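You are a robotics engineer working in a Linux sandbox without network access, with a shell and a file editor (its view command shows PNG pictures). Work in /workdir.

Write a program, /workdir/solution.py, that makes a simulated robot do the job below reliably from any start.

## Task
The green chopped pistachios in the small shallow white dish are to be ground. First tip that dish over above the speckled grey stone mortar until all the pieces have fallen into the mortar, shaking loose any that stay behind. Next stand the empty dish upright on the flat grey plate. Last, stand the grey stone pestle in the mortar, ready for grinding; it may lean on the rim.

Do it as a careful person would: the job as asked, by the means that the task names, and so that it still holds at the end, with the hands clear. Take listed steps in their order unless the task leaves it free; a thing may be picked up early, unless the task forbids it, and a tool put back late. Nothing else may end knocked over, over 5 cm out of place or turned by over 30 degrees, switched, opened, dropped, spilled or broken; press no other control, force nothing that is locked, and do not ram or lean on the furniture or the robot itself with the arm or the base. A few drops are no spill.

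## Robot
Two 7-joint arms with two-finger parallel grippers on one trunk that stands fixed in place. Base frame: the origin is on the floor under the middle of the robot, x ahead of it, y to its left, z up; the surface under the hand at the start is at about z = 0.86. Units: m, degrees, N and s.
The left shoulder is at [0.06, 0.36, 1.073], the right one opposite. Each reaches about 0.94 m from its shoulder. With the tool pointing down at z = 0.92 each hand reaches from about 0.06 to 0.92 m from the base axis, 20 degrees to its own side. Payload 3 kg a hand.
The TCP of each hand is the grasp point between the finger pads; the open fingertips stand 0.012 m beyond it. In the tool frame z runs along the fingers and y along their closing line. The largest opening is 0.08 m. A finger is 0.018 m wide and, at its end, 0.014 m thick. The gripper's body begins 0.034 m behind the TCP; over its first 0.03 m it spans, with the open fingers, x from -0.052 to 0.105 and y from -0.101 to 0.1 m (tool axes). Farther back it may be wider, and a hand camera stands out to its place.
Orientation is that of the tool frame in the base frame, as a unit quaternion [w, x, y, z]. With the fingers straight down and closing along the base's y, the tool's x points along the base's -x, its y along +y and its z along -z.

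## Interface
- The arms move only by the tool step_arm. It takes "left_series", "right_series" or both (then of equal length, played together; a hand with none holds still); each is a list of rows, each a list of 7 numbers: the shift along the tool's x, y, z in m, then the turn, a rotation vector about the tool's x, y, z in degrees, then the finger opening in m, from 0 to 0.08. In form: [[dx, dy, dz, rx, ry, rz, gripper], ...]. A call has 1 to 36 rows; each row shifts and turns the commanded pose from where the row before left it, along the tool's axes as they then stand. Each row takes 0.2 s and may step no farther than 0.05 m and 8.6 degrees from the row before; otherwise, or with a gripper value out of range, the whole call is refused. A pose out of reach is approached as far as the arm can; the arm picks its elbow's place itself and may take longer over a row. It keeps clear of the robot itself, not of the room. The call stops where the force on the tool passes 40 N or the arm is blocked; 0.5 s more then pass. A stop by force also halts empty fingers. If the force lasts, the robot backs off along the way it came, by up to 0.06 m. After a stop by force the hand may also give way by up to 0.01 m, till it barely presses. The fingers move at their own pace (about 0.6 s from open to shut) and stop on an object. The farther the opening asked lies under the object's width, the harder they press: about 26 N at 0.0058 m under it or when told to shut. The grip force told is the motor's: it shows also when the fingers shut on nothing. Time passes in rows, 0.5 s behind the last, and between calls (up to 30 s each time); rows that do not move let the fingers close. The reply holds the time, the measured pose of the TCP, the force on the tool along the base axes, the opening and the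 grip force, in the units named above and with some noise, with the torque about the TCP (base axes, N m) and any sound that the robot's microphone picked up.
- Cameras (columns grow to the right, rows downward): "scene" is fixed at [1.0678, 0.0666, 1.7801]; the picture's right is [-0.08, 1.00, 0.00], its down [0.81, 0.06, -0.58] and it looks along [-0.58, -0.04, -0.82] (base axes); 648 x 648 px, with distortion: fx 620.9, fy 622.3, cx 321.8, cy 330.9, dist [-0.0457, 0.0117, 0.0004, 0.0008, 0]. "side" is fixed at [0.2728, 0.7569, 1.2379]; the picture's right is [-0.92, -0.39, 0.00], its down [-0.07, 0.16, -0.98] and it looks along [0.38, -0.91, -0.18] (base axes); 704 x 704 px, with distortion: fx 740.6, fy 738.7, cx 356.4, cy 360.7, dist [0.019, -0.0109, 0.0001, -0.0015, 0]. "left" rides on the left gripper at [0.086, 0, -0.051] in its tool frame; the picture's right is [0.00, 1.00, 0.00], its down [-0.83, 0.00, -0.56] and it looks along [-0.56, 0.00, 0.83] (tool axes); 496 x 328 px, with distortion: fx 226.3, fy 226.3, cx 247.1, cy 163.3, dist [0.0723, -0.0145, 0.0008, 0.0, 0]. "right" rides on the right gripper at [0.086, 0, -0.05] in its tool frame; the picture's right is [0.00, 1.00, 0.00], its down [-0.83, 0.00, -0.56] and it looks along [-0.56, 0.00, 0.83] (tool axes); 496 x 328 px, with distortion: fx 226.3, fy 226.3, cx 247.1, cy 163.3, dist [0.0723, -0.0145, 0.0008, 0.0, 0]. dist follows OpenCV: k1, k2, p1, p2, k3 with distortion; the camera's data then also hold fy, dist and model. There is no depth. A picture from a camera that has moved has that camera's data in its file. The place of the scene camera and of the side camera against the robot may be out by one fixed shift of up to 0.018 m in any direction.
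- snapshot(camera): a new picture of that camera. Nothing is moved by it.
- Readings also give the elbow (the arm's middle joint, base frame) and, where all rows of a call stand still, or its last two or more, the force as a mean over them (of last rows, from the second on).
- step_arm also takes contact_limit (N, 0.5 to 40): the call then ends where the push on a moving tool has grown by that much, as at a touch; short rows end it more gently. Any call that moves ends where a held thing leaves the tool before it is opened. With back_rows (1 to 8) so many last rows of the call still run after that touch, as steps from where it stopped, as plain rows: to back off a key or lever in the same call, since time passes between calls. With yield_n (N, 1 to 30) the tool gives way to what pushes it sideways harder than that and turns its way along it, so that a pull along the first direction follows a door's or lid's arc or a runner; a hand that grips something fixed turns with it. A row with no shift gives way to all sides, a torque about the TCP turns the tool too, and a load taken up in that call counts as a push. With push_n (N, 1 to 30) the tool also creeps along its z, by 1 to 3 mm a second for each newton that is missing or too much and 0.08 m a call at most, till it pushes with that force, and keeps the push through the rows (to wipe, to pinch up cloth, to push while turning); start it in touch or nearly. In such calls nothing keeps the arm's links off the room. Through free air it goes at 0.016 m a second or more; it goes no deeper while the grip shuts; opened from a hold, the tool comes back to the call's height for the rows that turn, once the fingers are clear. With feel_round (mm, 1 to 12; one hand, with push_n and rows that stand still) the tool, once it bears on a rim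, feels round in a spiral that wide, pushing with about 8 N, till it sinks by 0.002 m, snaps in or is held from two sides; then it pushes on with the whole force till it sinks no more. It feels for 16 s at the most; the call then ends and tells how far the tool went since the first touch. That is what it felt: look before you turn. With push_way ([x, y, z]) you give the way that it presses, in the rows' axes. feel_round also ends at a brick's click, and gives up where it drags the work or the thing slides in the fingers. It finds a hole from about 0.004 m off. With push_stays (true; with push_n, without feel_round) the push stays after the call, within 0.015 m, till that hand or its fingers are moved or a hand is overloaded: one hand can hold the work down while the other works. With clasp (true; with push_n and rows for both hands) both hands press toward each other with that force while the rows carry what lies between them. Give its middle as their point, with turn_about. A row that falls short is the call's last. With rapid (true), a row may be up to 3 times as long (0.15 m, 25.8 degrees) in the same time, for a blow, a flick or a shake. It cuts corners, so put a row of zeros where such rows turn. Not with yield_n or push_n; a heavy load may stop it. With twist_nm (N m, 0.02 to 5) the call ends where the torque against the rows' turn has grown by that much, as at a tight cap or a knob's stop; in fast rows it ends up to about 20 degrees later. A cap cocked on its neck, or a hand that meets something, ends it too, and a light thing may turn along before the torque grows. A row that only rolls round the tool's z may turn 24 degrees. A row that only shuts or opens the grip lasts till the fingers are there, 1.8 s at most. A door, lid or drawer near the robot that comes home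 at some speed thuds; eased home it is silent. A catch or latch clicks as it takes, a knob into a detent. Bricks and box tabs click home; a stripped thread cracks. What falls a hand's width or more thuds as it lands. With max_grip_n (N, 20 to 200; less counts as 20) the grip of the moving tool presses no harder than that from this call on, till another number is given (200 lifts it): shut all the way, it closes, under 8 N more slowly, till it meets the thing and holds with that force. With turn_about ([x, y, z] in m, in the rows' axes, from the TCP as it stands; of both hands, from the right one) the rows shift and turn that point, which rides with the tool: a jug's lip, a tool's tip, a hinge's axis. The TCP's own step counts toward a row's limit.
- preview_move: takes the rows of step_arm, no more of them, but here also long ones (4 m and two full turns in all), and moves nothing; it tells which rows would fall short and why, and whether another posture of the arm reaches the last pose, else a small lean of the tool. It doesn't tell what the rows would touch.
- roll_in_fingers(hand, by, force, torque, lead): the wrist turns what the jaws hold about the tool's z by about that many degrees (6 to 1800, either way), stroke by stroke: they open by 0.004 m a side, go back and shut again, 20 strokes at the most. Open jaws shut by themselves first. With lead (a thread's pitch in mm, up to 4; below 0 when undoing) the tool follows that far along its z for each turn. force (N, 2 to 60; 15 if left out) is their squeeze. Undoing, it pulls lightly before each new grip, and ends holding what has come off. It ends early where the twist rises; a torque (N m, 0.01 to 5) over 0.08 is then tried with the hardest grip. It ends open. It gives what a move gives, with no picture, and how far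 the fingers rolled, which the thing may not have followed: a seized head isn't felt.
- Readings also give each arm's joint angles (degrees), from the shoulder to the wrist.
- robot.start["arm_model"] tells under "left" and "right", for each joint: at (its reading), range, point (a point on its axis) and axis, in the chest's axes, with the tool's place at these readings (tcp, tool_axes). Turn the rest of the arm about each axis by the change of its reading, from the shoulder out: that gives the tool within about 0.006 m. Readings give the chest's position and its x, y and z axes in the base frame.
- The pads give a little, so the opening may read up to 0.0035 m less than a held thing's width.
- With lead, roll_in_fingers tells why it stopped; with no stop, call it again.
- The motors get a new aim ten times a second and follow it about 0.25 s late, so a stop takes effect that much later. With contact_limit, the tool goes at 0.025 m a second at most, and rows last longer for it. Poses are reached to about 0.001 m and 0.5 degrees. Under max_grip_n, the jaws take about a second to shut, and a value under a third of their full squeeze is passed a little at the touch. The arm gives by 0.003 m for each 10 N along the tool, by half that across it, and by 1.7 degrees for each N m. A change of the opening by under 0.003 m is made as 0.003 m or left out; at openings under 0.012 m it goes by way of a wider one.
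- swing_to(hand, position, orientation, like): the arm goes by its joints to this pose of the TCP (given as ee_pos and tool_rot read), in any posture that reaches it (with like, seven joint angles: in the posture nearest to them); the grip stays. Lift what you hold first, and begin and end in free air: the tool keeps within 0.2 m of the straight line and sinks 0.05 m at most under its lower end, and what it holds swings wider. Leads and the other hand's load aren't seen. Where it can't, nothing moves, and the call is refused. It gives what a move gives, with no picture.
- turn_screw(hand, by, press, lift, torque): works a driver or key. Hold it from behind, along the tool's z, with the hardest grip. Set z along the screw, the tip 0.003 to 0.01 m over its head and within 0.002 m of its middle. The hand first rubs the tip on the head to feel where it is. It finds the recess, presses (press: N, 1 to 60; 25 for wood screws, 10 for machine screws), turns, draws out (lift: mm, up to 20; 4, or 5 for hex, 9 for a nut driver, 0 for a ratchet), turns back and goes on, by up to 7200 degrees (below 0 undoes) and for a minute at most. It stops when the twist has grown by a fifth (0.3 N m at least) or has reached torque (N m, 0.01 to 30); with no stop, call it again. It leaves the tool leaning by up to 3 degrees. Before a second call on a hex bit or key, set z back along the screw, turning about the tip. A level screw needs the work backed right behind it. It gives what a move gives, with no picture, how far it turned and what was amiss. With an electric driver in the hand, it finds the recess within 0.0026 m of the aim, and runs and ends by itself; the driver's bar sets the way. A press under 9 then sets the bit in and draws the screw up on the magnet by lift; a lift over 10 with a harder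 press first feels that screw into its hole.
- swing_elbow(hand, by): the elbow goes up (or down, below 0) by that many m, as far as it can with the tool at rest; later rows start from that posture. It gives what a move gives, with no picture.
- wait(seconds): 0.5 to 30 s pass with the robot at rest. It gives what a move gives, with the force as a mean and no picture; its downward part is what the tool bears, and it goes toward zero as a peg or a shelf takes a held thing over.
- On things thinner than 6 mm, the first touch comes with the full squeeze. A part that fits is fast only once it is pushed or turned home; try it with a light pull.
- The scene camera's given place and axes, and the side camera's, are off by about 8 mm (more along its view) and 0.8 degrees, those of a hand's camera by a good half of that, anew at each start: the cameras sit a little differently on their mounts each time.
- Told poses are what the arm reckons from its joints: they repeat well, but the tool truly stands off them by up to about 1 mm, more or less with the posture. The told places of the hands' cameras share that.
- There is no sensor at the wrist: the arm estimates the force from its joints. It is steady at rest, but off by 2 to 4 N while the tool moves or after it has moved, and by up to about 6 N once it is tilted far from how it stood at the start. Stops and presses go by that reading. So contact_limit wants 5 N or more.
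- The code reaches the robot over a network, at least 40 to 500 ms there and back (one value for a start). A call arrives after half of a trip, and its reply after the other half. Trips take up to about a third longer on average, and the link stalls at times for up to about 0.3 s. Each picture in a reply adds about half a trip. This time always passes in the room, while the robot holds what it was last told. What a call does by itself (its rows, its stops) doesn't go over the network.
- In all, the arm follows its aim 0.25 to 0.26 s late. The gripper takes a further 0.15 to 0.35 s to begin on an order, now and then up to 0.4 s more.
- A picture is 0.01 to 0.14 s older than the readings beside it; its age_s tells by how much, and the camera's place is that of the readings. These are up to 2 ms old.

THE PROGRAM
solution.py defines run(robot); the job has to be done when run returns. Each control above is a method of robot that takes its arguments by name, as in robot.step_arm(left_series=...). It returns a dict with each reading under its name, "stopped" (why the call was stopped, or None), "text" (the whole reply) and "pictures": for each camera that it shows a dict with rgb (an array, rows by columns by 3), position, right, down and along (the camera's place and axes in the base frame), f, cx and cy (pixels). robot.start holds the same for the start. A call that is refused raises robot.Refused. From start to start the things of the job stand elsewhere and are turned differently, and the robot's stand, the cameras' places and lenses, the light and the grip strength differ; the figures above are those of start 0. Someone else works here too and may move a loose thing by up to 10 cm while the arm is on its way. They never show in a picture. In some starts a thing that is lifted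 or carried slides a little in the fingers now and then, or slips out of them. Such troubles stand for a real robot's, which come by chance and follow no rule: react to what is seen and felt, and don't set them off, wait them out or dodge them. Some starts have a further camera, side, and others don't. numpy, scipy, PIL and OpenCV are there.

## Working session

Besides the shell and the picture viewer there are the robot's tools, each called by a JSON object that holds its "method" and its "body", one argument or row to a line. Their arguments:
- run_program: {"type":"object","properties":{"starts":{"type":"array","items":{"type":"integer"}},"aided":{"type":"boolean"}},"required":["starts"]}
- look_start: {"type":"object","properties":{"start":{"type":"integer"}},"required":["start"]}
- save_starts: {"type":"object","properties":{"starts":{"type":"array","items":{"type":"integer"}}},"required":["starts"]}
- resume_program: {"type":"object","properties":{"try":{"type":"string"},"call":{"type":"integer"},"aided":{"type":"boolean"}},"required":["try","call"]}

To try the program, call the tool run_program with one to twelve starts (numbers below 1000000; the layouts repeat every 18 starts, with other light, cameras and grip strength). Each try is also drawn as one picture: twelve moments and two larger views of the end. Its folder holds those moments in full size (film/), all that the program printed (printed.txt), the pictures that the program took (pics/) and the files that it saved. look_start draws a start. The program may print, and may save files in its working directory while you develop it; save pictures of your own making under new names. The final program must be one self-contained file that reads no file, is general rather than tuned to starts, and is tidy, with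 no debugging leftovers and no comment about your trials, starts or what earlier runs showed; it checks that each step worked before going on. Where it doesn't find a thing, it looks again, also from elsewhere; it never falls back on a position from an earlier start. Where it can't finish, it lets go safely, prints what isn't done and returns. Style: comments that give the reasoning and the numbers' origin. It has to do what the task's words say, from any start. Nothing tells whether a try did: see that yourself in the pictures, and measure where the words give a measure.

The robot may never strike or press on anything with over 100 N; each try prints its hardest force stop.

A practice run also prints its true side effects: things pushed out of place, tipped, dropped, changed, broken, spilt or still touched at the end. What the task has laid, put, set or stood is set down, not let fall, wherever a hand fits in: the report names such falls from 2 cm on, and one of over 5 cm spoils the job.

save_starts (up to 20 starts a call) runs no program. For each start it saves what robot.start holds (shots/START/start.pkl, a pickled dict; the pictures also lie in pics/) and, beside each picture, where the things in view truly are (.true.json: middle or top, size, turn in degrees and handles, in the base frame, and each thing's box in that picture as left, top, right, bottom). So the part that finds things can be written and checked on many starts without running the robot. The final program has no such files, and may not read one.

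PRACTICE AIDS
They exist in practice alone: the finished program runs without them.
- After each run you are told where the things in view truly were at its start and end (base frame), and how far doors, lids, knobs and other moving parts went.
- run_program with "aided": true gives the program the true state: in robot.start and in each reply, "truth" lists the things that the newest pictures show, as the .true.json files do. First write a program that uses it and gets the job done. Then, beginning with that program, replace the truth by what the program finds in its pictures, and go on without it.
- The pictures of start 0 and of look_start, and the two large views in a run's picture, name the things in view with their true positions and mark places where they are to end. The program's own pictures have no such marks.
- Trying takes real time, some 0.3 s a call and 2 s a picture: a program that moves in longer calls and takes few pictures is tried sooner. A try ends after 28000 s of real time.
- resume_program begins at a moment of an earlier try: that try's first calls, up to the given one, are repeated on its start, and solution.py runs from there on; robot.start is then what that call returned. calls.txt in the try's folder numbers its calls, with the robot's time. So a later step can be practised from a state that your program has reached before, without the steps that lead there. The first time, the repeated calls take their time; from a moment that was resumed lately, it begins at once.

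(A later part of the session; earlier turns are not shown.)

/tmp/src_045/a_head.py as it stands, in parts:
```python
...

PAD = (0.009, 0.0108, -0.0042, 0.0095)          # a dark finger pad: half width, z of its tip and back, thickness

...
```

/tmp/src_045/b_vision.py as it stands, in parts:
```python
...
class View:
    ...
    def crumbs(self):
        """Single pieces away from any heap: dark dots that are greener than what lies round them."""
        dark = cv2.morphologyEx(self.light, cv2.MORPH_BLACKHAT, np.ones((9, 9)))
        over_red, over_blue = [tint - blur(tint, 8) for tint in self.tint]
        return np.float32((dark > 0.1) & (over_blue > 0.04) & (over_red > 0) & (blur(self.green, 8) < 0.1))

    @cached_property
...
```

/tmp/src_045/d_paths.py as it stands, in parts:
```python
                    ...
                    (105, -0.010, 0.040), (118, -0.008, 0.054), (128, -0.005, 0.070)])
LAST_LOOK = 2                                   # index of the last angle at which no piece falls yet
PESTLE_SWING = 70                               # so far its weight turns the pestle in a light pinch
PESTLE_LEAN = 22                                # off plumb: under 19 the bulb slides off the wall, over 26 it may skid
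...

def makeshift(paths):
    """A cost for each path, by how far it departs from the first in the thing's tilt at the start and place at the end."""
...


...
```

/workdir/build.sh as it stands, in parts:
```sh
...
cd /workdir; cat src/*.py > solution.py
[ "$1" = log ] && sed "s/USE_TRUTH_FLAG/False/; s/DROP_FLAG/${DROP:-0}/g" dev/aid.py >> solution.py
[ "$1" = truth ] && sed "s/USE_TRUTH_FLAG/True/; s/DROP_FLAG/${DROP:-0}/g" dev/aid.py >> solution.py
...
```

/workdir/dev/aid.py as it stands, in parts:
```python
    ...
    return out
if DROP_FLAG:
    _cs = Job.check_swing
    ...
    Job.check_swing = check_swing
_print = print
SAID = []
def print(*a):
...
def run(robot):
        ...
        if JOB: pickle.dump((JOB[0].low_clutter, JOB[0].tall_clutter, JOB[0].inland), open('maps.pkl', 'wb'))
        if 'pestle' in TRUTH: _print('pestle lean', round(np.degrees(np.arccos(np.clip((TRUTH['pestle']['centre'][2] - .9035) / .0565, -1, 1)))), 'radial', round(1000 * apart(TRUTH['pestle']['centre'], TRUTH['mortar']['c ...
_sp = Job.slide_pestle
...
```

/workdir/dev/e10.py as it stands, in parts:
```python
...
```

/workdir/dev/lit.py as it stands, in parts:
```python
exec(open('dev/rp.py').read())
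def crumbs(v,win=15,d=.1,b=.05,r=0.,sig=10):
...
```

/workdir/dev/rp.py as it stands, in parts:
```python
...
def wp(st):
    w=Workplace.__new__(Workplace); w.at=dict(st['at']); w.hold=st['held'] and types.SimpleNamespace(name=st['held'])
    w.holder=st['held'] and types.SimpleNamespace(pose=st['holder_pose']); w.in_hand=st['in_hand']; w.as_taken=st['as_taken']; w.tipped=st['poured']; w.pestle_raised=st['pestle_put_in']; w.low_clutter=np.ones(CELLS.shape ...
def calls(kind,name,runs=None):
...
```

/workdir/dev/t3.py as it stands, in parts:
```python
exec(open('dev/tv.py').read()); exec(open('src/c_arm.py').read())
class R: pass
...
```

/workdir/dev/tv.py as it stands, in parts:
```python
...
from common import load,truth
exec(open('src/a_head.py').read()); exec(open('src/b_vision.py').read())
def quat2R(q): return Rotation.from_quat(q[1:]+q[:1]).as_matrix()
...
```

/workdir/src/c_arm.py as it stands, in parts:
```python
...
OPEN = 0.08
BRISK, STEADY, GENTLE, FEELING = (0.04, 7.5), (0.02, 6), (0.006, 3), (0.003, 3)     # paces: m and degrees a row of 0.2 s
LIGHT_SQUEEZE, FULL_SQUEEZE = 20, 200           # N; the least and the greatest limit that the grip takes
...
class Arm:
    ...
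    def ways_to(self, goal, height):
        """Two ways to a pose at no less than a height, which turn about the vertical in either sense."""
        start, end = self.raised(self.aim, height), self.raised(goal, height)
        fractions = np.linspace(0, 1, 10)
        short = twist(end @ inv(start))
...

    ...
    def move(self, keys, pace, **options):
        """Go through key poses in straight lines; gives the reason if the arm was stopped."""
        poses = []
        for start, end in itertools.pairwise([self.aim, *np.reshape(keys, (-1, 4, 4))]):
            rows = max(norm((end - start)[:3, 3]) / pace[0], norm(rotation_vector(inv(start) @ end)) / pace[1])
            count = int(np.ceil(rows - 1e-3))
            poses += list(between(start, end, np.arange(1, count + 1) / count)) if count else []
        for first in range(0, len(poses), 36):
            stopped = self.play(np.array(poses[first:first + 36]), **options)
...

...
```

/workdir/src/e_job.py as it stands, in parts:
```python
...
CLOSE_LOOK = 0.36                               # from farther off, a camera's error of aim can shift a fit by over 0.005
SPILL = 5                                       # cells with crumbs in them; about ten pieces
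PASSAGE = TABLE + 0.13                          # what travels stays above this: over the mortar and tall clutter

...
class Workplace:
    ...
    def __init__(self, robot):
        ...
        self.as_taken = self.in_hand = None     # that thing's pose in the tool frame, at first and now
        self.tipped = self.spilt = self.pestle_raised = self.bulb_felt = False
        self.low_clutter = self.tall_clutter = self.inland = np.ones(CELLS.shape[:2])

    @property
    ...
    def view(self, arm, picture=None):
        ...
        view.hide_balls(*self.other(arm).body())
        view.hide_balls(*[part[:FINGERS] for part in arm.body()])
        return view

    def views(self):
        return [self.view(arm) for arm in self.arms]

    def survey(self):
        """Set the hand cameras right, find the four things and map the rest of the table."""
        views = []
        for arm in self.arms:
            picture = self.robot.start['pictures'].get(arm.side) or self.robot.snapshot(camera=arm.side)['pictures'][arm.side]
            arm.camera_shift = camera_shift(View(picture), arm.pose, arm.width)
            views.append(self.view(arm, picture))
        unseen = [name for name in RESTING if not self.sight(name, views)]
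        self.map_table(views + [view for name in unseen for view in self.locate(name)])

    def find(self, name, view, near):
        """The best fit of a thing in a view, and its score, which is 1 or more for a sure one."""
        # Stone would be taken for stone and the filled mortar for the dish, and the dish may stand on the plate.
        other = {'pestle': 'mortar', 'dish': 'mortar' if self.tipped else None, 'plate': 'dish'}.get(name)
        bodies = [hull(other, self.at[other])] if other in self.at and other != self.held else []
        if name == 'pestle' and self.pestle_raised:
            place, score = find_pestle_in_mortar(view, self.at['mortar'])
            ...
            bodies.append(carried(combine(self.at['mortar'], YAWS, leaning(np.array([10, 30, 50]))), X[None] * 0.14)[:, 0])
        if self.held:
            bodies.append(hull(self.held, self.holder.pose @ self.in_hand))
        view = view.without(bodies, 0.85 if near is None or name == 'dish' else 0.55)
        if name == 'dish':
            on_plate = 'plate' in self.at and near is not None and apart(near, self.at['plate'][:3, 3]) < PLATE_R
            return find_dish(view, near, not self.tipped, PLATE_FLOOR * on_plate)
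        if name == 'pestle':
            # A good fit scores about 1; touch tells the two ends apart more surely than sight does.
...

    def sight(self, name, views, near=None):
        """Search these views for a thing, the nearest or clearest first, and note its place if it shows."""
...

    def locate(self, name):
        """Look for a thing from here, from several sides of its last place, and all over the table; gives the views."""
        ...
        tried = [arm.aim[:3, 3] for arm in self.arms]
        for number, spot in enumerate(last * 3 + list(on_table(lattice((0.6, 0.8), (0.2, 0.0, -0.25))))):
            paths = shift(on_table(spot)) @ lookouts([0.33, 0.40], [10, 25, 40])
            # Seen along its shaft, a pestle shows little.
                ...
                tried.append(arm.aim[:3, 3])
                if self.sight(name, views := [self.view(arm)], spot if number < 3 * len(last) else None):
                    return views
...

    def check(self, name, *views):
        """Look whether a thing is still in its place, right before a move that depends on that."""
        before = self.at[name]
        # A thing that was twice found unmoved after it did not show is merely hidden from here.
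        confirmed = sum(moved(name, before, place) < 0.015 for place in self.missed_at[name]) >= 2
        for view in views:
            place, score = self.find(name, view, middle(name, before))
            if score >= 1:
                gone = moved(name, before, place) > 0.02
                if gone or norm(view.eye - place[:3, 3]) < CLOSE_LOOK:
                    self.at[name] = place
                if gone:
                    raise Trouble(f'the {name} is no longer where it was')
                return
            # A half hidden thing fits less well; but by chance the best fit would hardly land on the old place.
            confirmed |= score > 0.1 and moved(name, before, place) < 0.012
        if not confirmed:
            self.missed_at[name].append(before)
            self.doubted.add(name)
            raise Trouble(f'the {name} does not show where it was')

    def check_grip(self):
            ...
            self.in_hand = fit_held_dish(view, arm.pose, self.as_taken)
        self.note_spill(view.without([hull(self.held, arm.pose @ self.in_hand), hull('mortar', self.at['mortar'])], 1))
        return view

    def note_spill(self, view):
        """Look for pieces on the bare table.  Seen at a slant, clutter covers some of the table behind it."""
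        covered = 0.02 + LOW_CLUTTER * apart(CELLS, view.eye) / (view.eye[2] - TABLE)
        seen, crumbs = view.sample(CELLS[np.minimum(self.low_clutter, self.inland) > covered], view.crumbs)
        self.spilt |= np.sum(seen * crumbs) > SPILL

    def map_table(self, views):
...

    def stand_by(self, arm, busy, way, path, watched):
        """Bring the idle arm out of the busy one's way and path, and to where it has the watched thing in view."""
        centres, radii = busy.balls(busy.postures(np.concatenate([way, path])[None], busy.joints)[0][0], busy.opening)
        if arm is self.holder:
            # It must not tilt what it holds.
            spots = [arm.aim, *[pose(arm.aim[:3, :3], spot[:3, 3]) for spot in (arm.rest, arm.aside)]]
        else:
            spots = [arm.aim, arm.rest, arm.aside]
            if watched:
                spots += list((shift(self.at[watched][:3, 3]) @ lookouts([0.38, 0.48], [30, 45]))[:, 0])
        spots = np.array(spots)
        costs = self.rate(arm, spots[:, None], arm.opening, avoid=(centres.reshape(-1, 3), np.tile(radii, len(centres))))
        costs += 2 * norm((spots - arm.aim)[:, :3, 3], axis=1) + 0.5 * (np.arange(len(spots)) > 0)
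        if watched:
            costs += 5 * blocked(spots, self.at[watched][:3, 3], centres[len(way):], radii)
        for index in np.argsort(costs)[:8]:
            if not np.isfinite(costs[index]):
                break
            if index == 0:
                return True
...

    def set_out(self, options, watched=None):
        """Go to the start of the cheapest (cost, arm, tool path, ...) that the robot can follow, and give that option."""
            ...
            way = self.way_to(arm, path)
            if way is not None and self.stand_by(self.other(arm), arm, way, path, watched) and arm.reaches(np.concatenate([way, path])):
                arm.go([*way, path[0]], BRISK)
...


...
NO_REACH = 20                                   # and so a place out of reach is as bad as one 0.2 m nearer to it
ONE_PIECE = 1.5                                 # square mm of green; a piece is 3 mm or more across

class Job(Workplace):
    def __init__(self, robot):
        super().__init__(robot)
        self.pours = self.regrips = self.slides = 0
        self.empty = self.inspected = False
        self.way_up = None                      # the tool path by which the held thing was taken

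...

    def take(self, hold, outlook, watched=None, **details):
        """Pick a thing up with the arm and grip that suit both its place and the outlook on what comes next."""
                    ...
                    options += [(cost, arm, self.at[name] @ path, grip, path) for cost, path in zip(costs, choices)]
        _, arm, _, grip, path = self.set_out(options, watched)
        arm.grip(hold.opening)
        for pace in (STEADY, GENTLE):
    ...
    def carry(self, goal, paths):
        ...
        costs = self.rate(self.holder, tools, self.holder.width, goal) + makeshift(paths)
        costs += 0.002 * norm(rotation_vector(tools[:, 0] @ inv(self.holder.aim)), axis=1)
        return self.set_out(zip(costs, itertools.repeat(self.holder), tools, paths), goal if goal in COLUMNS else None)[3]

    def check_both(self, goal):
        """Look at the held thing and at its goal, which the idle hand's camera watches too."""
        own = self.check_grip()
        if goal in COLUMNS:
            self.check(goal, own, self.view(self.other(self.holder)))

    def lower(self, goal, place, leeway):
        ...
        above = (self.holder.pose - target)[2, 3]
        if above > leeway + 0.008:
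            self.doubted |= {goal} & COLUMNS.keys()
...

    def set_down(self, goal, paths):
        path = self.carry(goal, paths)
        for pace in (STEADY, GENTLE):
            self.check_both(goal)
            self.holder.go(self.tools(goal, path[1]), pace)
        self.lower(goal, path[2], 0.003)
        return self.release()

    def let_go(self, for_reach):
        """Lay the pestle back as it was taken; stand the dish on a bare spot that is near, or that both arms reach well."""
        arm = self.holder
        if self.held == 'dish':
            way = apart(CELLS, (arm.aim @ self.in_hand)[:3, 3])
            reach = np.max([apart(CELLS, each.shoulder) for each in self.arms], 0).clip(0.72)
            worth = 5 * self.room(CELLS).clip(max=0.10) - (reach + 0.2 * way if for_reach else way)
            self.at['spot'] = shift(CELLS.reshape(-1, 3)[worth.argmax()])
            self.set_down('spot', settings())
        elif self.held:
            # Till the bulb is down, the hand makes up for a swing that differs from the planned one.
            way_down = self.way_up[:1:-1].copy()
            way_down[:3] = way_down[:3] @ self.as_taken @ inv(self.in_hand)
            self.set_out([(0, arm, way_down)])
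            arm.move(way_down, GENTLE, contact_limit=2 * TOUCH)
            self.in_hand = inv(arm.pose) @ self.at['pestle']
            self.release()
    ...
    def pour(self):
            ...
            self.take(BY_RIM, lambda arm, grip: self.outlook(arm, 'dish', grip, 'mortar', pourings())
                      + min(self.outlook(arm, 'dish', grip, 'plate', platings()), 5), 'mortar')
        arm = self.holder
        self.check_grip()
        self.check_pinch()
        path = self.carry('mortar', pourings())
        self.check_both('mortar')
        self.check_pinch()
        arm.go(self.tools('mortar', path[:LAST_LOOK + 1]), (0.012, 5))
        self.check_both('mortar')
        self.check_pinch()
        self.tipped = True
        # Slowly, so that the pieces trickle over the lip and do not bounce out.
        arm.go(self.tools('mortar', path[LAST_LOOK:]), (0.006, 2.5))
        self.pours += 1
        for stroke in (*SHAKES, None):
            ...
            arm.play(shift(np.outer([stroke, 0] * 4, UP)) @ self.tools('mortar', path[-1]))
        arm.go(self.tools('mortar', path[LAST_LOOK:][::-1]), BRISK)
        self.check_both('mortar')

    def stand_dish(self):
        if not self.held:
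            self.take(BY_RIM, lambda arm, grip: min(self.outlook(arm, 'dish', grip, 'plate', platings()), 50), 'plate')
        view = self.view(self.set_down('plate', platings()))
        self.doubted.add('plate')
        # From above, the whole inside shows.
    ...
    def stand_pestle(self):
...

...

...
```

```bash
cd /workdir; cat dev/sub.py; cat > /tmp/ed1.py <<'E'
exec(open('dev/sub.py').read())
sub('src/a_head.py',[
("PAD = (0.009,", "PIECE = 0.0037                                  # a piece of pistachio is so wide\n\nPAD = (0.009,"),
])
sub('src/b_vision.py',[
('''        """Single pieces away from any heap: dark dots that are greener than what lies round them."""
        dark = cv2.morphologyEx(self.light, cv2.MORPH_BLACKHAT, np.ones((9, 9)))
        over_red, over_blue = [tint - blur(tint, 8) for tint in self.tint]
        return np.float32((dark > 0.1) & (over_blue > 0.04) & (over_red > 0) & (blur(self.green, 8) < 0.1))
''','''        """The share that loose pieces cover: dark dots that are greener than the ground between them."""
        ground = np.float32(cv2.morphologyEx(self.light, cv2.MORPH_BLACKHAT, np.ones((15, 15))) < 0.08)
        over_red, over_blue = [tint - blur(tint * ground, 8) / (blur(ground, 8) + 1e-3) for tint in self.tint]
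        return blur((1 - ground) * (over_blue > 0.03) * (over_red > 0), 2)
'''),
])
sub('src/c_arm.py',[
("(0.04, 7.5), (0.02, 6)","(0.045, 8.2), (0.02, 6)"),
('''        """Go through key poses in straight lines; gives the reason if the arm was stopped."""
        poses = []
        for start, end in itertools.pairwise([self.aim, *np.reshape(keys, (-1, 4, 4))]):
            rows = max(norm((end - start)[:3, 3]) / pace[0], norm(rotation_vector(inv(start) @ end)) / pace[1])
            count = int(np.ceil(rows - 1e-3))
            poses += list(between(start, end, np.arange(1, count + 1) / count)) if count else []
''','''        """Go through key poses in straight lines, at one pace or at one for each; gives the reason if the arm was stopped."""
        keys = np.array([self.aim, *np.reshape(keys, (-1, 4, 4))])
        steps = inv(keys[:-1]) @ keys[1:]
        rows = np.cumsum([0, *np.max(np.transpose(norm([steps[:, :3, 3], rotation_vector(steps)], axis=2)) / pace + 1e-6, 1)])
        marks = np.interp(np.linspace(0, rows[-1], int(np.ceil(rows[-1] - 0.02)) + 1)[1:], rows, range(len(keys)))
        poses = [between(keys[int(mark)], keys[int(np.ceil(mark))], [mark % 1])[0] for mark in marks]
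'''),
('''        """Two ways to a pose at no less than a height, which turn about the vertical in either sense."""
        start, end = self.raised(self.aim, height), self.raised(goal, height)
''','''        """Two ways to a pose that turn about the vertical in either sense, at no less than a height unless it is right by."""
        right_by = np.abs(goal - self.aim)[:2].max() < 0.02
        start, end = [place if right_by else self.raised(place, height) for place in (self.aim, goal)]
'''),
])
sub('src/d_paths.py',[
("LAST_LOOK = 2                                   # index of the last angle at which no piece falls yet\n",
 "FALLING = 4                                     # index of the first angle on the way to which pieces may fall\n"),
('''def makeshift(paths):''','''def pickings():
    """Open fingers come down on the table round a spot.  They press by 0.001 m, so that no piece passes under them.

    Leaning adds reach, but then only a corner of each fingertip sweeps the table.
    """
    tools = combine(YAWS, shift(UP * 0.011), spin(Y, [0, 15, -15]), DOWN)
    tools[:, 2, 3] += PAD[0] * np.abs(tools[:, 2, 0])
    return np.stack(reaching(tools), 1)


def makeshift(paths):'''),
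])
sub('src/e_job.py',[
("SPILL = 5                                       # cells with crumbs in them; about ten pieces\n",""),
("        self.tipped = self.spilt = self.pestle_raised = self.bulb_felt = False\n        self.low_clutter = self.tall_clutter = self.inland = np.ones(CELLS.shape[:2])\n",
 "        self.tipped = self.pestle_raised = self.bulb_felt = False\n        self.low_clutter = self.tall_clutter = np.ones(CELLS.shape[:2])      # for each cell: how far off clutter is,\n"
 "        self.inland = np.zeros(CELLS.shape[:2])                              # how far the table's edge,\n"
 "        self.litter = np.zeros(CELLS.shape[:2])                              # and how many pieces lie in it\n"),
('''        view.hide_balls(*[part[:FINGERS] for part in arm.body()])
        return view
''','''        view.hide_balls(*[part[:FINGERS] for part in arm.body()])
        # While the dish is missing, what is in it would be taken for a spill.
        if 'dish' not in self.doubted:
            self.count_litter(view)
        return view

    def count_litter(self, view):
        """Count the pieces on the bare table nearby.  Seen at a slant, clutter covers some of the table behind it."""
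        covered = 0.015 + LOW_CLUTTER * apart(CELLS, view.eye) / (view.eye[2] - TABLE)
        near = (norm(CELLS - view.eye, axis=-1) < CLOSE_LOOK) & (self.low_clutter > covered) & (self.inland > 0.01)
        if near.any():
            seen, crumbs = view.without(self.bodies(self.at.keys() & COLUMNS.keys()), 1).sample(CELLS[near], view.crumbs)
            self.litter[near] = np.where(seen, crumbs * (CELL / PIECE) ** 2, self.litter[near])

    def bodies(self, names):
        return [hull(name, self.holder.pose @ self.in_hand if name == self.held else self.at[name]) for name in names]
'''),
('''        bodies = [hull(other, self.at[other])] if other in self.at and other != self.held else []
''','''        bodies = self.bodies(self.at.keys() & {other, self.held})
'''),
('''        if self.held:
            bodies.append(hull(self.held, self.holder.pose @ self.in_hand))
''',''),
('''    def check(self, name, *views):
        """Look whether a thing is still in its place, right before a move that depends on that."""
        before = self.at[name]
        # A thing that was twice found unmoved after it did not show is merely hidden from here.
        confirmed = sum(moved(name, before, place) < 0.015 for place in self.missed_at[name]) >= 2
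        for view in views:
            place, score = self.find(name, view, middle(name, before))
            if score >= 1:
                gone = moved(name, before, place) > 0.02
                if gone or norm(view.eye - place[:3, 3]) < CLOSE_LOOK:
                    self.at[name] = place
                if gone:
                    raise Trouble(f'the {name} is no longer where it was')
                return
            # A half hidden thing fits less well; but by chance the best fit would hardly land on the old place.
            confirmed |= score > 0.1 and moved(name, before, place) < 0.012
        if not confirmed:
            self.missed_at[name].append(before)
''','''    def check(self, name, view):
        """Look whether a thing is still in its place, right before a move that depends on that."""
        before = self.at[name]
        place, score = self.find(name, view, middle(name, before))
        if score >= 1:
            self.at[name] = place
            if moved(name, before, place) > 0.02:
                raise Trouble(f'the {name} is no longer where it was')
            return
        # A half hidden thing fits less well; but by chance the best fit would hardly land on the old place.
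        half_hidden = score > 0.1 and moved(name, before, place) < 0.012
        # A thing that was twice found unmoved after it did not show is merely hidden from here.
        hidden = sum(moved(name, before, place) < 0.015 for place in self.missed_at[name]) >= 2
        if not (half_hidden or hidden):
            self.missed_at[name].append(before)
'''),
('''        self.note_spill(view.without([hull(self.held, arm.pose @ self.in_hand), hull('mortar', self.at['mortar'])], 1))
        return view

    def note_spill(self, view):
        """Look for pieces on the bare table.  Seen at a slant, clutter covers some of the table behind it."""
        covered = 0.02 + LOW_CLUTTER * apart(CELLS, view.eye) / (view.eye[2] - TABLE)
        seen, crumbs = view.sample(CELLS[np.minimum(self.low_clutter, self.inland) > covered], view.crumbs)
        self.spilt |= np.sum(seen * crumbs) > SPILL
''','''        return view
'''),
('''    def stand_by(self, arm, busy, way, path, watched):
        """Bring the idle arm out of the busy one's way and path, and to where it has the watched thing in view."""
        centres, radii = busy.balls(busy.postures(np.concatenate([way, path])[None], busy.joints)[0][0], busy.opening)
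        if arm is self.holder:
            # It must not tilt what it holds.
            spots = [arm.aim, *[pose(arm.aim[:3, :3], spot[:3, 3]) for spot in (arm.rest, arm.aside)]]
        else:
            spots = [arm.aim, arm.rest, arm.aside]
            if watched:
                spots += list((shift(self.at[watched][:3, 3]) @ lookouts([0.38, 0.48], [30, 45]))[:, 0])
        spots = np.array(spots)
        costs = self.rate(arm, spots[:, None], arm.opening, avoid=(centres.reshape(-1, 3), np.tile(radii, len(centres))))
        costs += 2 * norm((spots - arm.aim)[:, :3, 3], axis=1) + 0.5 * (np.arange(len(spots)) > 0)
        if watched:
            costs += 5 * blocked(spots, self.at[watched][:3, 3], centres[len(way):], radii)
        for index in np.argsort(costs)[:8]:
            if not np.isfinite(costs[index]):
                break
''','''    def stand_by(self, arm, busy, way, path, well_aside):
        """Bring the idle arm out of the busy one's way and path; if asked to, so far that later paths are free too."""
        centres, radii = busy.balls(busy.postures(np.concatenate([way, path])[None], busy.joints)[0][0], busy.opening)
        spots = np.array([arm.aim, arm.rest, arm.aside])
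        if arm is self.holder:
            spots[:, :3, :3] = arm.aim[:3, :3]  # it must not tilt what it holds
        costs = self.rate(arm, spots[:, None], arm.opening, avoid=(centres.reshape(-1, 3), np.tile(radii, len(centres))))
        costs += 2 * norm((spots - arm.aim)[:, :3, 3], axis=1) + [0, 0.5, 0.5 - 10 * well_aside]
        for index in np.argsort(costs)[:np.isfinite(costs).sum()]:
'''),
("    def set_out(self, options, watched=None):","    def set_out(self, options, well_aside=False):"),
("arm, way, path, watched) and","arm, way, path, well_aside) and"),
("    def take(self, hold, outlook, watched=None, **details):","    def take(self, hold, outlook, **details):"),
("        _, arm, _, grip, path = self.set_out(options, watched)\n","        # Every second in the fingers is a chance to slip, so the idle arm makes way beforehand.\n        _, arm, _, grip, path = self.set_out(options, well_aside=True)\n"),
('''        costs += 0.002 * norm(rotation_vector(tools[:, 0] @ inv(self.holder.aim)), axis=1)
        return self.set_out(zip(costs, itertools.repeat(self.holder), tools, paths), goal if goal in COLUMNS else None)[3]

    def check_both(self, goal):
        """Look at the held thing and at its goal, which the idle hand's camera watches too."""
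        own = self.check_grip()
        if goal in COLUMNS:
            self.check(goal, own, self.view(self.other(self.holder)))
''','''        costs += TURNING * norm(rotation_vector(tools[:, 0] @ inv(self.holder.aim)), axis=1)
        return self.set_out(zip(costs, itertools.repeat(self.holder), tools, paths))[3]
'''),
("        if above > leeway + 0.008:","        if above > leeway + 0.011:"),
('''    def set_down(self, goal, paths):
        path = self.carry(goal, paths)
        for pace in (STEADY, GENTLE):
            self.check_both(goal)
            self.holder.go(self.tools(goal, path[1]), pace)
        self.lower(goal, path[2], 0.003)
        return self.release()

    def let_go(self, for_reach):
        """Lay the pestle back as it was taken; stand the dish on a bare spot that is near, or that both arms reach well."""
        arm = self.holder
        if self.held == 'dish':
            way = apart(CELLS, (arm.aim @ self.in_hand)[:3, 3])
            reach = np.max([apart(CELLS, each.shoulder) for each in self.arms], 0).clip(0.72)
            worth = 5 * self.room(CELLS).clip(max=0.10) - (reach + 0.2 * way if for_reach else way)
            self.at['spot'] = shift(CELLS.reshape(-1, 3)[worth.argmax()])
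            self.set_down('spot', settings())
        elif self.held:
            # Till the bulb is down, the hand makes up for a swing that differs from the planned one.
''','''    def let_go(self, for_reach):
        """Put back what has only just been lifted.  Else the dish goes to a bare spot: near, or within both arms' reach."""
        arm = self.holder
        if self.held == 'dish' and (for_reach or not np.allclose(arm.aim, self.way_up[-1], atol=0.02)):
            way = apart(CELLS, (arm.aim @ self.in_hand)[:3, 3])
            reach = np.max([apart(CELLS, each.shoulder) for each in self.arms], 0).clip(0.72)
            worth = 5 * (self.room(CELLS).clip(max=0.10) - blur(self.litter, 0.04 / CELL)) - (reach + 0.2 * way if for_reach else way)
            self.at['spot'] = shift(CELLS.reshape(-1, 3)[worth.argmax()])
            self.lower('spot', self.carry('spot', settings()[:, 1:])[-1], 0.003)
            self.release()
        elif self.held:
            # Till the thing is down, the hand makes up for how it has shifted in the fingers.
'''),
("inv(arm.pose) @ self.at['pestle']","inv(arm.pose) @ self.at[self.held]"),
('''platings()), 5), 'mortar')
        arm = self.holder
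        self.check_grip()
        self.check_pinch()
        path = self.carry('mortar', pourings())
        self.check_both('mortar')
        self.check_pinch()
        arm.go(self.tools('mortar', path[:LAST_LOOK + 1]), (0.012, 5))
        self.check_both('mortar')
        self.check_pinch()
        self.tipped = True
        # Slowly, so that the pieces trickle over the lip and do not bounce out.
        arm.go(self.tools('mortar', path[LAST_LOOK:]), (0.006, 2.5))
''','''platings()), 5))
        arm = self.holder
        self.check_grip()
        self.check_pinch()
        path = self.carry('mortar', pourings())
        self.check('mortar', self.check_grip())
        self.check_pinch()
        self.tipped = True
        arm.go(self.tools('mortar', path), [STEADY] * FALLING + [TRICKLING] * (len(path) - FALLING))
'''),
('''        arm.go(self.tools('mortar', path[LAST_LOOK:][::-1]), BRISK)
        self.check_both('mortar')
''','''        # The dish is righted the rest of the way as it is carried off.
        arm.go(self.tools('mortar', path[:FALLING - 2:-1]), BRISK)

    def pinch_up(self, spot):
        """Take what lies between the open fingers round a spot, and put it into the dish."""
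        paths = shift(spot) @ pickings()
        swept = carried(paths[:, -1], lattice([-0.005, 0, 0.005], np.arange(-0.03, 0.031, CELL), [0]))
        costs = 0.1 * angle_between(paths[:, -1, :3, 2], -UP) - 0.3 * cell_values(self.litter, swept).sum(1)
        _, arm, path = self.set_out(option for arm in self.arms for option in zip(costs + self.rate(arm, paths, SWEEP), itertools.repeat(arm), paths))
        arm.grip(SWEEP)
        arm.go(path[-1] @ back(0.008), STEADY)
        arm.move(path[-1], FEELING, contact_limit=2 * TOUCH)
        # Shut any farther, the jaws would squirt the pieces out.
        for opening in (0.014, PIECE - 0.0002):
            arm.grip(opening)
        arm.go([path[-1] @ back(0.01), path[0]], [FEELING, STEADY])
        self.view(arm)
        paths = shift(self.at['dish'][:3, 3]) @ YAWS @ np.array(reaching(DOWN))
        costs = self.rate(arm, paths, BY_RIM.opening, 'dish') + TURNING * norm(rotation_vector(paths[:, 0] @ inv(arm.aim)), axis=1)
        path = self.set_out(zip(costs, itertools.repeat(arm), paths))[2]
        self.check('dish', self.view(arm))
        arm.go(pose(path[-1, :3, :3], self.at['dish'][:3, 3]), STEADY)
        arm.grip(BY_RIM.opening)
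        arm.go(path[0], STEADY)
        self.empty, self.pours = False, 0

    def gather(self):
        """Spilt pieces go back into the dish, the thickest patch first, to be poured in their turn."""
        if self.held:
            return self.let_go(for_reach=True)
        self.gathering = True
        while self.pinches < PINCHES and np.sum(self.litter * self.hope) > STRAYS / 2:
            spot = CELLS.reshape(-1, 3)[blur(self.litter * self.hope, 1.5).argmax()]
            near = apart(CELLS, spot) < 0.012
            self.hope[near] *= 0.7
            try:
                self.pinch_up(spot)
                self.pinches += 1
            except OutOfReach:
                self.hope[near] = 0
        self.gathering = False
'''),
('''platings()), 50), 'plate')
        view = self.view(self.set_down('plate', platings()))
''','''platings()), 50))
        path = self.carry('plate', platings())
        self.check('plate', self.check_grip())
        self.holder.go(self.tools('plate', path[1]), STEADY)
        self.lower('plate', path[2], 0.003)
        view = self.view(self.release())
'''),
("grip, 'mortar', standings()), 'mortar')\n        elif","grip, 'mortar', standings()))\n        elif"),
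("swung(grip), 'mortar', standings()), 'mortar')","swung(grip), 'mortar', standings()))"),
('''        self.check_both('mortar')
        arm.go(self.tools('mortar', path[0]), STEADY)
        arm.go(self.tools('mortar', path[1]), GENTLE, contact_limit=TOUCH)
        self.check_both('mortar')
''','''        self.check('mortar', self.check_grip())
        arm.go(self.tools('mortar', path[:2]), [STEADY, GENTLE], contact_limit=TOUCH)
        self.check('mortar', self.check_grip())
'''),
('''    def next_step(self):
        if not self.empty and self.pours < POURS:
            return self.pour
''','''    def next_step(self):
        if not self.empty and self.pours < POURS and not self.gathering:
            return self.pour
        # Once the pestle may be in the mortar, nothing more can be poured.
        if self.gathering or (np.sum(self.litter * self.hope) > STRAYS and self.pinches < PINCHES and not self.pestle_raised):
            return self.gather
'''),
('''            if arm is self.holder:
                if self.held == 'dish':
                    dish = arm.aim @ self.in_hand
                    arm.move(pose(turn(UP, twist(dish)), dish[:3, 3] + UP * 0.01) @ inv(self.in_hand), STEADY)
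                arm.move(arm.raised(arm.aim, self.travel_height(arm)), STEADY)
            elif arm.aim[2, 3] < PASSAGE:
                arm.grip(min(max(arm.opening, arm.width + 0.015), OPEN))
                arm.move(arm.aim @ back(PASSAGE + 0.03 - arm.aim[2, 3]), STEADY)
        if isinstance(trouble, BadGrip):
            self.let_go(isinstance(trouble, OutOfReach))
''','''            if arm is not self.holder and arm.aim[2, 3] < PASSAGE:
                arm.grip(min(max(arm.opening, arm.width + 0.015), OPEN))
                arm.move(arm.aim @ back(PASSAGE + 0.03 - arm.aim[2, 3]), STEADY)
        if isinstance(trouble, BadGrip):
            self.let_go(isinstance(trouble, OutOfReach))
        elif arm := self.holder:
            if self.held == 'dish':
                dish = arm.aim @ self.in_hand
                arm.move(pose(turn(UP, twist(dish)), dish[:3, 3] + UP * 0.01) @ inv(self.in_hand), STEADY)
            arm.move(arm.raised(arm.aim, self.travel_height(arm)), STEADY)
'''),
('''        if self.holder:
            self.holder.grip(0.0)               # right''','''        if self.holder and not isinstance(trouble, BadGrip):
            self.holder.grip(0.0)               # right'''),
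("ONE_PIECE = 1.5  ","""TURNING = 0.006                                 # cost of a degree by which a loaded hand turns on its way
TRICKLING = (0.008, 3.5)                        # a pace at which the pieces trickle over the lip and do not bounce out
STRAYS = 8                                      # so few pieces on the table are no spill
PINCHES = 45                                    # each takes up to five pieces, a row as wide as a finger
SWEEP = 0.07                                    # the fingers gather from a strip so long
ONE_PIECE = 1.5  """),
('''        self.pours = self.regrips = self.slides = 0
        self.empty = self.inspected = False
''','''        self.pours = self.regrips = self.slides = self.pinches = 0
        self.empty = self.gathering = self.inspected = False
        self.hope = np.ones(CELLS.shape[:2])    # of getting a piece up from each cell; it sinks with each try
'''),
("(not job.spilt, ","(job.litter.sum() <= STRAYS, "),
])
E
python3 /tmp/ed1.py; ./build.sh truth; grep -n "LAST_LOOK\|check_both\|watched\|spilt\b" solution.py
```

```text
def sub(f,pairs):
    s=open(f).read()
    for a,b in pairs:
        assert s.count(a)==1,(f,a,s.count(a))
        s=s.replace(a,b)
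    open(f,'w').write(s)
def cut(f,a,b,new):
    s=open(f).read(); i=s.index(a); j=s.index(b,i); open(f,'w').write(s[:i]+new+s[j:])
1737 solution.py
```

```bash
cd /workdir; export OMP_NUM_THREADS=1; cat > /tmp/ed2.py <<'E'
exec(open('dev/sub.py').read())
sub('src/c_arm.py',[("np.abs(goal - self.aim)[:2].max() < 0.02","apart(goal[:3, 3], self.aim[:3, 3]) < 0.02 and norm(rotation_vector(goal @ inv(self.aim))) < 15")])
sub('src/e_job.py',[("        self.gathering = True\n",""),("        self.gathering = False\n",""),
(" and not self.gathering:",":"),("if self.gathering or (np.sum(self.litter * self.hope) > STRAYS and self.pinches < PINCHES and not self.pestle_raised):","if np.sum(self.litter * self.hope) > STRAYS and self.pinches < PINCHES and not self.pestle_raised:"),
("self.empty = self.gathering = self.inspected","self.empty = self.inspected")])
sub('dev/aid.py',[("_print = print\n","""if SPILL_FLAG:
    _cp = Job.check_pinch
    def check_pinch(self):
        if not hasattr(self, 'spilled'):
            self.spilled = True; a = self.holder
            a.move(a.raised(a.aim, a.aim[2, 3] + SPILL_FLAG / 100), STEADY)
            a.grip(0.02); a.move(a.raised(a.aim, a.aim[2, 3] + .05), STEADY); a.grip(0.0); raise Trouble('test drop')
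        _cp(self)
    Job.check_pinch = check_pinch
_pu = Job.pinch_up
def pinch_up(self, spot):
    n = self.litter.sum()
    try: _pu(self, spot)
    except Trouble as e: note('pinch', np.round(spot[:2], 3), e); raise
    note(f'pinch {self.pinches} at {np.round(spot[:2], 3)} litter {n:.1f} -> {self.litter.sum():.1f} hoped {np.sum(self.litter * self.hope):.1f}')
Job.pinch_up = pinch_up
_print = print
"""),("        if 'pestle' in TRUTH: _print(","        if JOB and (JOB[0].pinches or JOB[0].litter.sum() > 1): _print('pinches', JOB[0].pinches, 'litter', round(JOB[0].litter.sum(), 1))\n        if 'pestle' in TRUTH: _print(")])
E
python3 /tmp/ed2.py; sed -i 's#s/DROP_FLAG/${DROP:-0}/g#s/DROP_FLAG/${DROP:-0}/g; s/SPILL_FLAG/${SPILL:-0}/g#' build.sh; cat dev/exp.sh; ./build.sh truth; (python3 dev/fake.py q 0 1 2 3 4 5 6 7 8 > /tmp/f1 2>&1 & python3 dev/fake.py q 9 10 11 12 13 14 15 16 17 > /tmp/f2 2>&1; wait); cat /tmp/f1 /tmp/f2 | cut -c1-200 | grep -v "pestle lean"
```

```text
#!/bin/bash
# exp.sh file params
cd /workdir; ./build.sh truth >/dev/null; sed "s/PARAMS/$2/" dev/$1 >> solution.py
1752 solution.py
t=93.6 == 0 cpu 12.1 sim 94 ['slide gain 3: cost 4.6 -> 0.3 edge 0.175 -> 0.103', 'no slide: cost 0.3 edge 0.103']
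t=93.6 t=93.6 The job is done.
t=71.3 == 1 cpu 4.1 sim 71 ['no slide: cost 0.3 edge 0.143']
t=71.3 t=71.3 The job is done.
t=87.2 == 2 cpu 10.9 sim 87 ['slide gain 3: cost 31.6 -> 0.9 edge -0.033 -> 0.087', 'no slide: cost 0.9 edge 0.087']
t=87.2 t=87.2 The job is done.
t=73.9 == 3 cpu 5.2 sim 74 ['no slide: cost 3.3 edge 0.055']
t=73.9 t=73.9 The job is done.
t=86.2 == 4 cpu 13.0 sim 86 ['slide gain 3: cost 24.0 -> 0.8 edge 0.041 -> 0.080', 'no slide: cost 0.8 edge 0.080']
t=86.2 t=86.2 The job is done.
t=72.7 == 5 cpu 4.1 sim 73 ['no slide: cost 3.0 edge 0.211']
t=72.7 t=72.7 The job is done.
t=89.6 == 6 cpu 12.9 sim 90 ['slide gain 3: cost 20.1 -> 0.3 edge 0.130 -> 0.131', 'no slide: cost 0.3 edge 0.131']
t=89.6 t=89.6 The job is done.
t=84.8 == 7 cpu 10.7 sim 85 ['slide gain 3: cost 27.8 -> 2.1 edge 0.017 -> 0.070', 'no slide: cost 2.0 edge 0.070']
t=84.8 t=84.8 The job is done.
t=90.9 == 8 cpu 8.7 sim 91 ['slide gain 3: cost 3.8 -> 0.4 edge 0.049 -> 0.081', 'no slide: cost 0.4 edge 0.081']
t=90.9 t=90.9 The job is done.
t=88.3 == 9 cpu 9.6 sim 88 ['slide gain 3: cost 16.5 -> 0.4 edge -0.059 -> 0.087', 'no slide: cost 0.4 edge 0.087']
t=88.3 t=88.3 The job is done.
t=84.0 == 10 cpu 11.0 sim 84 ['slide gain 3: cost 21.4 -> 0.9 edge 0.222 -> 0.192', 'no slide: cost 0.9 edge 0.192']
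t=84.0 t=84.0 The job is done.
t=88.8 == 11 cpu 12.8 sim 89 ['slide gain 3: cost 20.2 -> 0.6 edge 0.090 -> 0.106', 'no slide: cost 0.6 edge 0.105']
t=88.8 t=88.8 The job is done.
t=87.4 == 12 cpu 8.8 sim 87 ['slide gain 3: cost 7.2 -> 0.6 edge 0.052 -> 0.082', 'no slide: cost 0.6 edge 0.082']
t=87.4 t=87.4 The job is done.
t=86.8 == 13 cpu 10.4 sim 87 ['slide gain 3: cost 15.4 -> 1.7 edge -0.056 -> 0.068', 'no slide: cost 1.7 edge 0.068']
t=86.8 t=86.8 The job is done.
t=75.9 == 14 cpu 4.8 sim 76 ['no slide: cost 0.8 edge 0.114']
t=75.9 t=75.9 The job is done.
t=119.2 == 15 cpu 10.2 sim 119 ['slide gain 3: cost 16.4 -> 0.7 edge -0.065 -> 0.077', 'no slide: cost 0.6 edge 0.077']
t=119.2 t=24.4 there is no way for the hand to its next place.
t=119.2 The job is done.
t=110.8 == 16 cpu 13.0 sim 111 ['slide gain 3: cost 29.2 -> 2.9 edge -0.007 -> 0.067', 'no slide: cost 2.9 edge 0.066']
t=110.8 t=110.8 The job is done.
t=92.8 == 17 cpu 11.1 sim 93 ['slide gain 3: cost 21.4 -> 0.4 edge 0.067 -> 0.110', 'no slide: cost 0.4 edge 0.110']
t=92.8 t=92.8 The job is done.
```

```bash
cd /workdir; export OMP_NUM_THREADS=1; grep "find plate\|set_out" runs/045_start111/trace.txt | cut -c1-110; python3 dev/e10.py runs/045_start111 1 2 3 4 5 6 7 2>&1 | tail -2; python3 -c "
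import pickle;L=pickle.load(open('runs/045_start111/log.pkl','rb'));print({k:v['centre'] for k,v in L[-1]['truth'].items()})"
```

```text
    find plate #0 left q=0.22 err=[403.3 484.8   0. ] p=[0.953 0.102 0.86 ] cpu=0.1
    find plate #1 right q=0.87 err=[-2.  -5.5  0. ] p=[ 0.548 -0.388  0.86 ] cpu=0.1
t=8.4 l set_out<locate<survey n=27 p=[0.7015, 0.2594, 1.081] w=0.0801 G=0.1 F=[-0.9, 0.0, 0.5] q=[   7   24   
    find plate #2 left q=0.29 err=[-5. 10.  0.] p=[ 0.545 -0.373  0.86 ] cpu=0.1
t=12.8 r set_out<locate<survey n=18 p=[0.6587, -0.1018, 1.0812] w=0.0801 G=0.1 F=[-1.3, 0.0, 1.0] q=[   8   20
    find plate #3 right q=0.68 err=[217.5 461.5   0. ] p=[0.768 0.079 0.86 ] cpu=0.1
t=15.4 r set_out<locate<survey n=9 p=[0.6003, -0.4124, 1.1346] w=0.0801 G=0.1 F=[0.0, 0.0, 1.3] q=[  -9   -2  
    find plate #4 right q=0.99 err=[ 3.8 -4.5  0. ] p=[ 0.554 -0.387  0.86 ] cpu=0.1
t=18.3 l set_out<locate<survey n=10 p=[0.8026, 0.1997, 1.179] w=0.0801 G=0.2 F=[-1.2, 1.7, 0.3] q=[  11   28  
    find plate #5 left q=0.35 err=[143.5 355.8   0. ] p=[ 0.694 -0.027  0.86 ] cpu=0.1
t=23.2 r set_out<locate<survey n=19 p=[0.7922, -0.0041, 1.109] w=0.0801 G=0.0 F=[-0.7, 0.4, 0.2] q=[  13   45 
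    find plate #6 right q=0.05 err=[194.5 423.    0. ] p=[0.745 0.04  0.86 ] cpu=0.1
t=28.1 r set_out<locate<survey n=20 p=[0.8001, -0.368, 1.0823] w=0.0801 G=0.0 F=[-0.5, -0.5, 2.1] q=[ -7  39  
    find plate #7 right q=0.90 err=[177.8 559.    0. ] p=[0.728 0.176 0.86 ] cpu=0.1
{'dish': [0.85, 0.273, 0.875], 'mortar': [0.74, 0.001, 0.905], 'plate': [0.55, -0.383, 0.87], 'pestle': [0.555, 0.139, 0.879]}
```

View /workdir/pics/a.png

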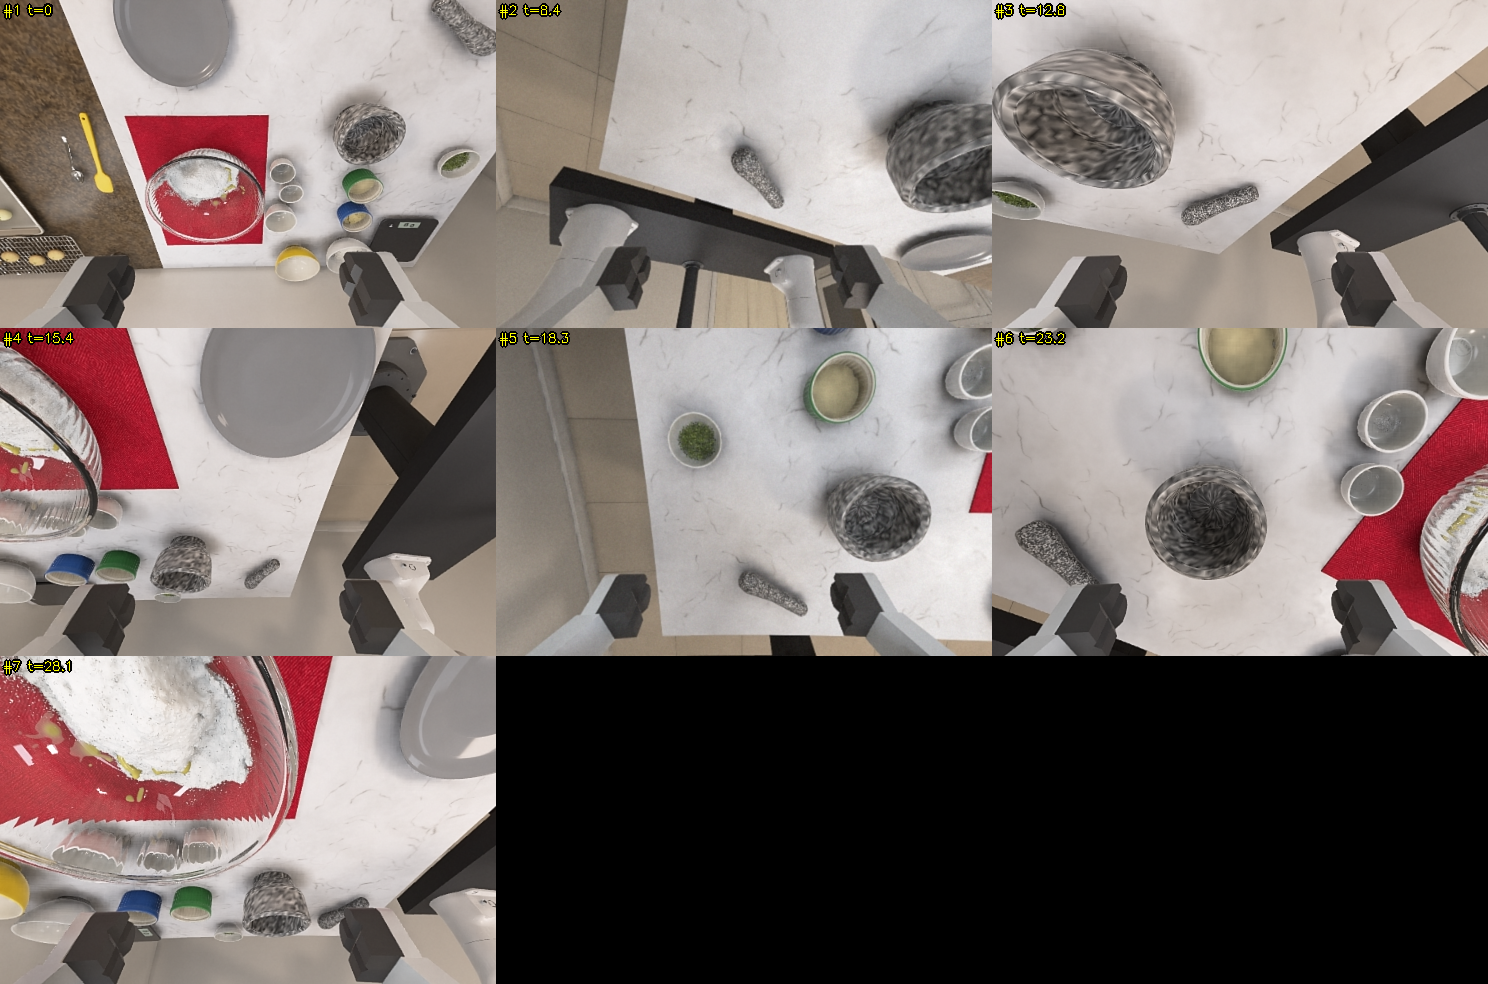

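```bash
cd /workdir; export OMP_NUM_THREADS=1; cat > /tmp/ed3.py <<'E'
exec(open('dev/sub.py').read())
f='src/e_job.py'
sub(f,[('''        unseen = [name for name in RESTING if not self.sight(name, views)]
        self.map_table(views + [view for name in unseen for view in self.locate(name)])
''','''        for name in RESTING:
            place, score = max((self.find(name, view, None) for view in views), key=lambda fit: fit[1])
            if score < 1:
                self.doubted.add(name)
            if score > 0.3:                     # a fair fit is the place to begin the search
                self.at[name] = place
        self.map_table(views + [view for name in sorted(self.doubted) for view in self.locate(name)])
'''),
('''        other = {'pestle': 'mortar', 'dish': 'mortar' if self.tipped else None, 'plate': 'dish'}.get(name)
        bodies = self.bodies(self.at.keys() & {other, self.held})
''','''        others = {'pestle': ['mortar'], 'dish': ['mortar'] * self.tipped, 'plate': ['mortar', 'dish'], 'mortar': []}[name]
        bodies = self.bodies(self.at.keys() & {*others, self.held})
'''),
('''            return find_dish(view, near, not self.tipped, PLATE_FLOOR * on_plate)
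''','''            place, score = find_dish(view, near, not self.tipped, PLATE_FLOOR * on_plate)
            # Once it is empty, only the map tells it from the white bowls that stood there all along.
            return place, score * (not self.tipped or on_plate or cell_values(self.low_clutter, place[None, :3, 3])[0] > 0)
'''),
('''        for number, spot in enumerate(last * 3 + list(on_table(lattice((0.6, 0.8), (0.2, 0.0, -0.25))))):
''','''        for spot in last * 3 + list(SEARCH_SPOTS):
'''),
("spot if number < 3 * len(last) else None):","spot):"),
("PASSAGE = TABLE","SEARCH_SPOTS = on_table(lattice((0.57, 0.82), (0.3, 0.1, -0.1, -0.3)))      # a look covers 0.13 m to each side\nPASSAGE = TABLE"),
])
cut(f,"    def sight(self, name, views, near=None):","    def locate(",'''    def sight(self, name, views, near):
        """Search these views for a thing round a place, the nearest view first, and note its place if it shows."""
        # A pestle may roll far, and nothing else on the table looks like it.
        for where in [near, None] if name == 'pestle' else [near]:
            for view in sorted(views, key=lambda view: norm(view.eye - near)):
                place, score = self.find(name, view, where)
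                if score >= 1:
                    self.at[name] = place
                    self.doubted.discard(name)
                    return True
        return False

''')
sub('dev/rp.py',[("w.low_clutter=","w.bulb_felt=False; w.low_clutter=")])
E
python3 /tmp/ed3.py; ./build.sh log; cp -r src /tmp/src_048
```

```text
1758 solution.py
```

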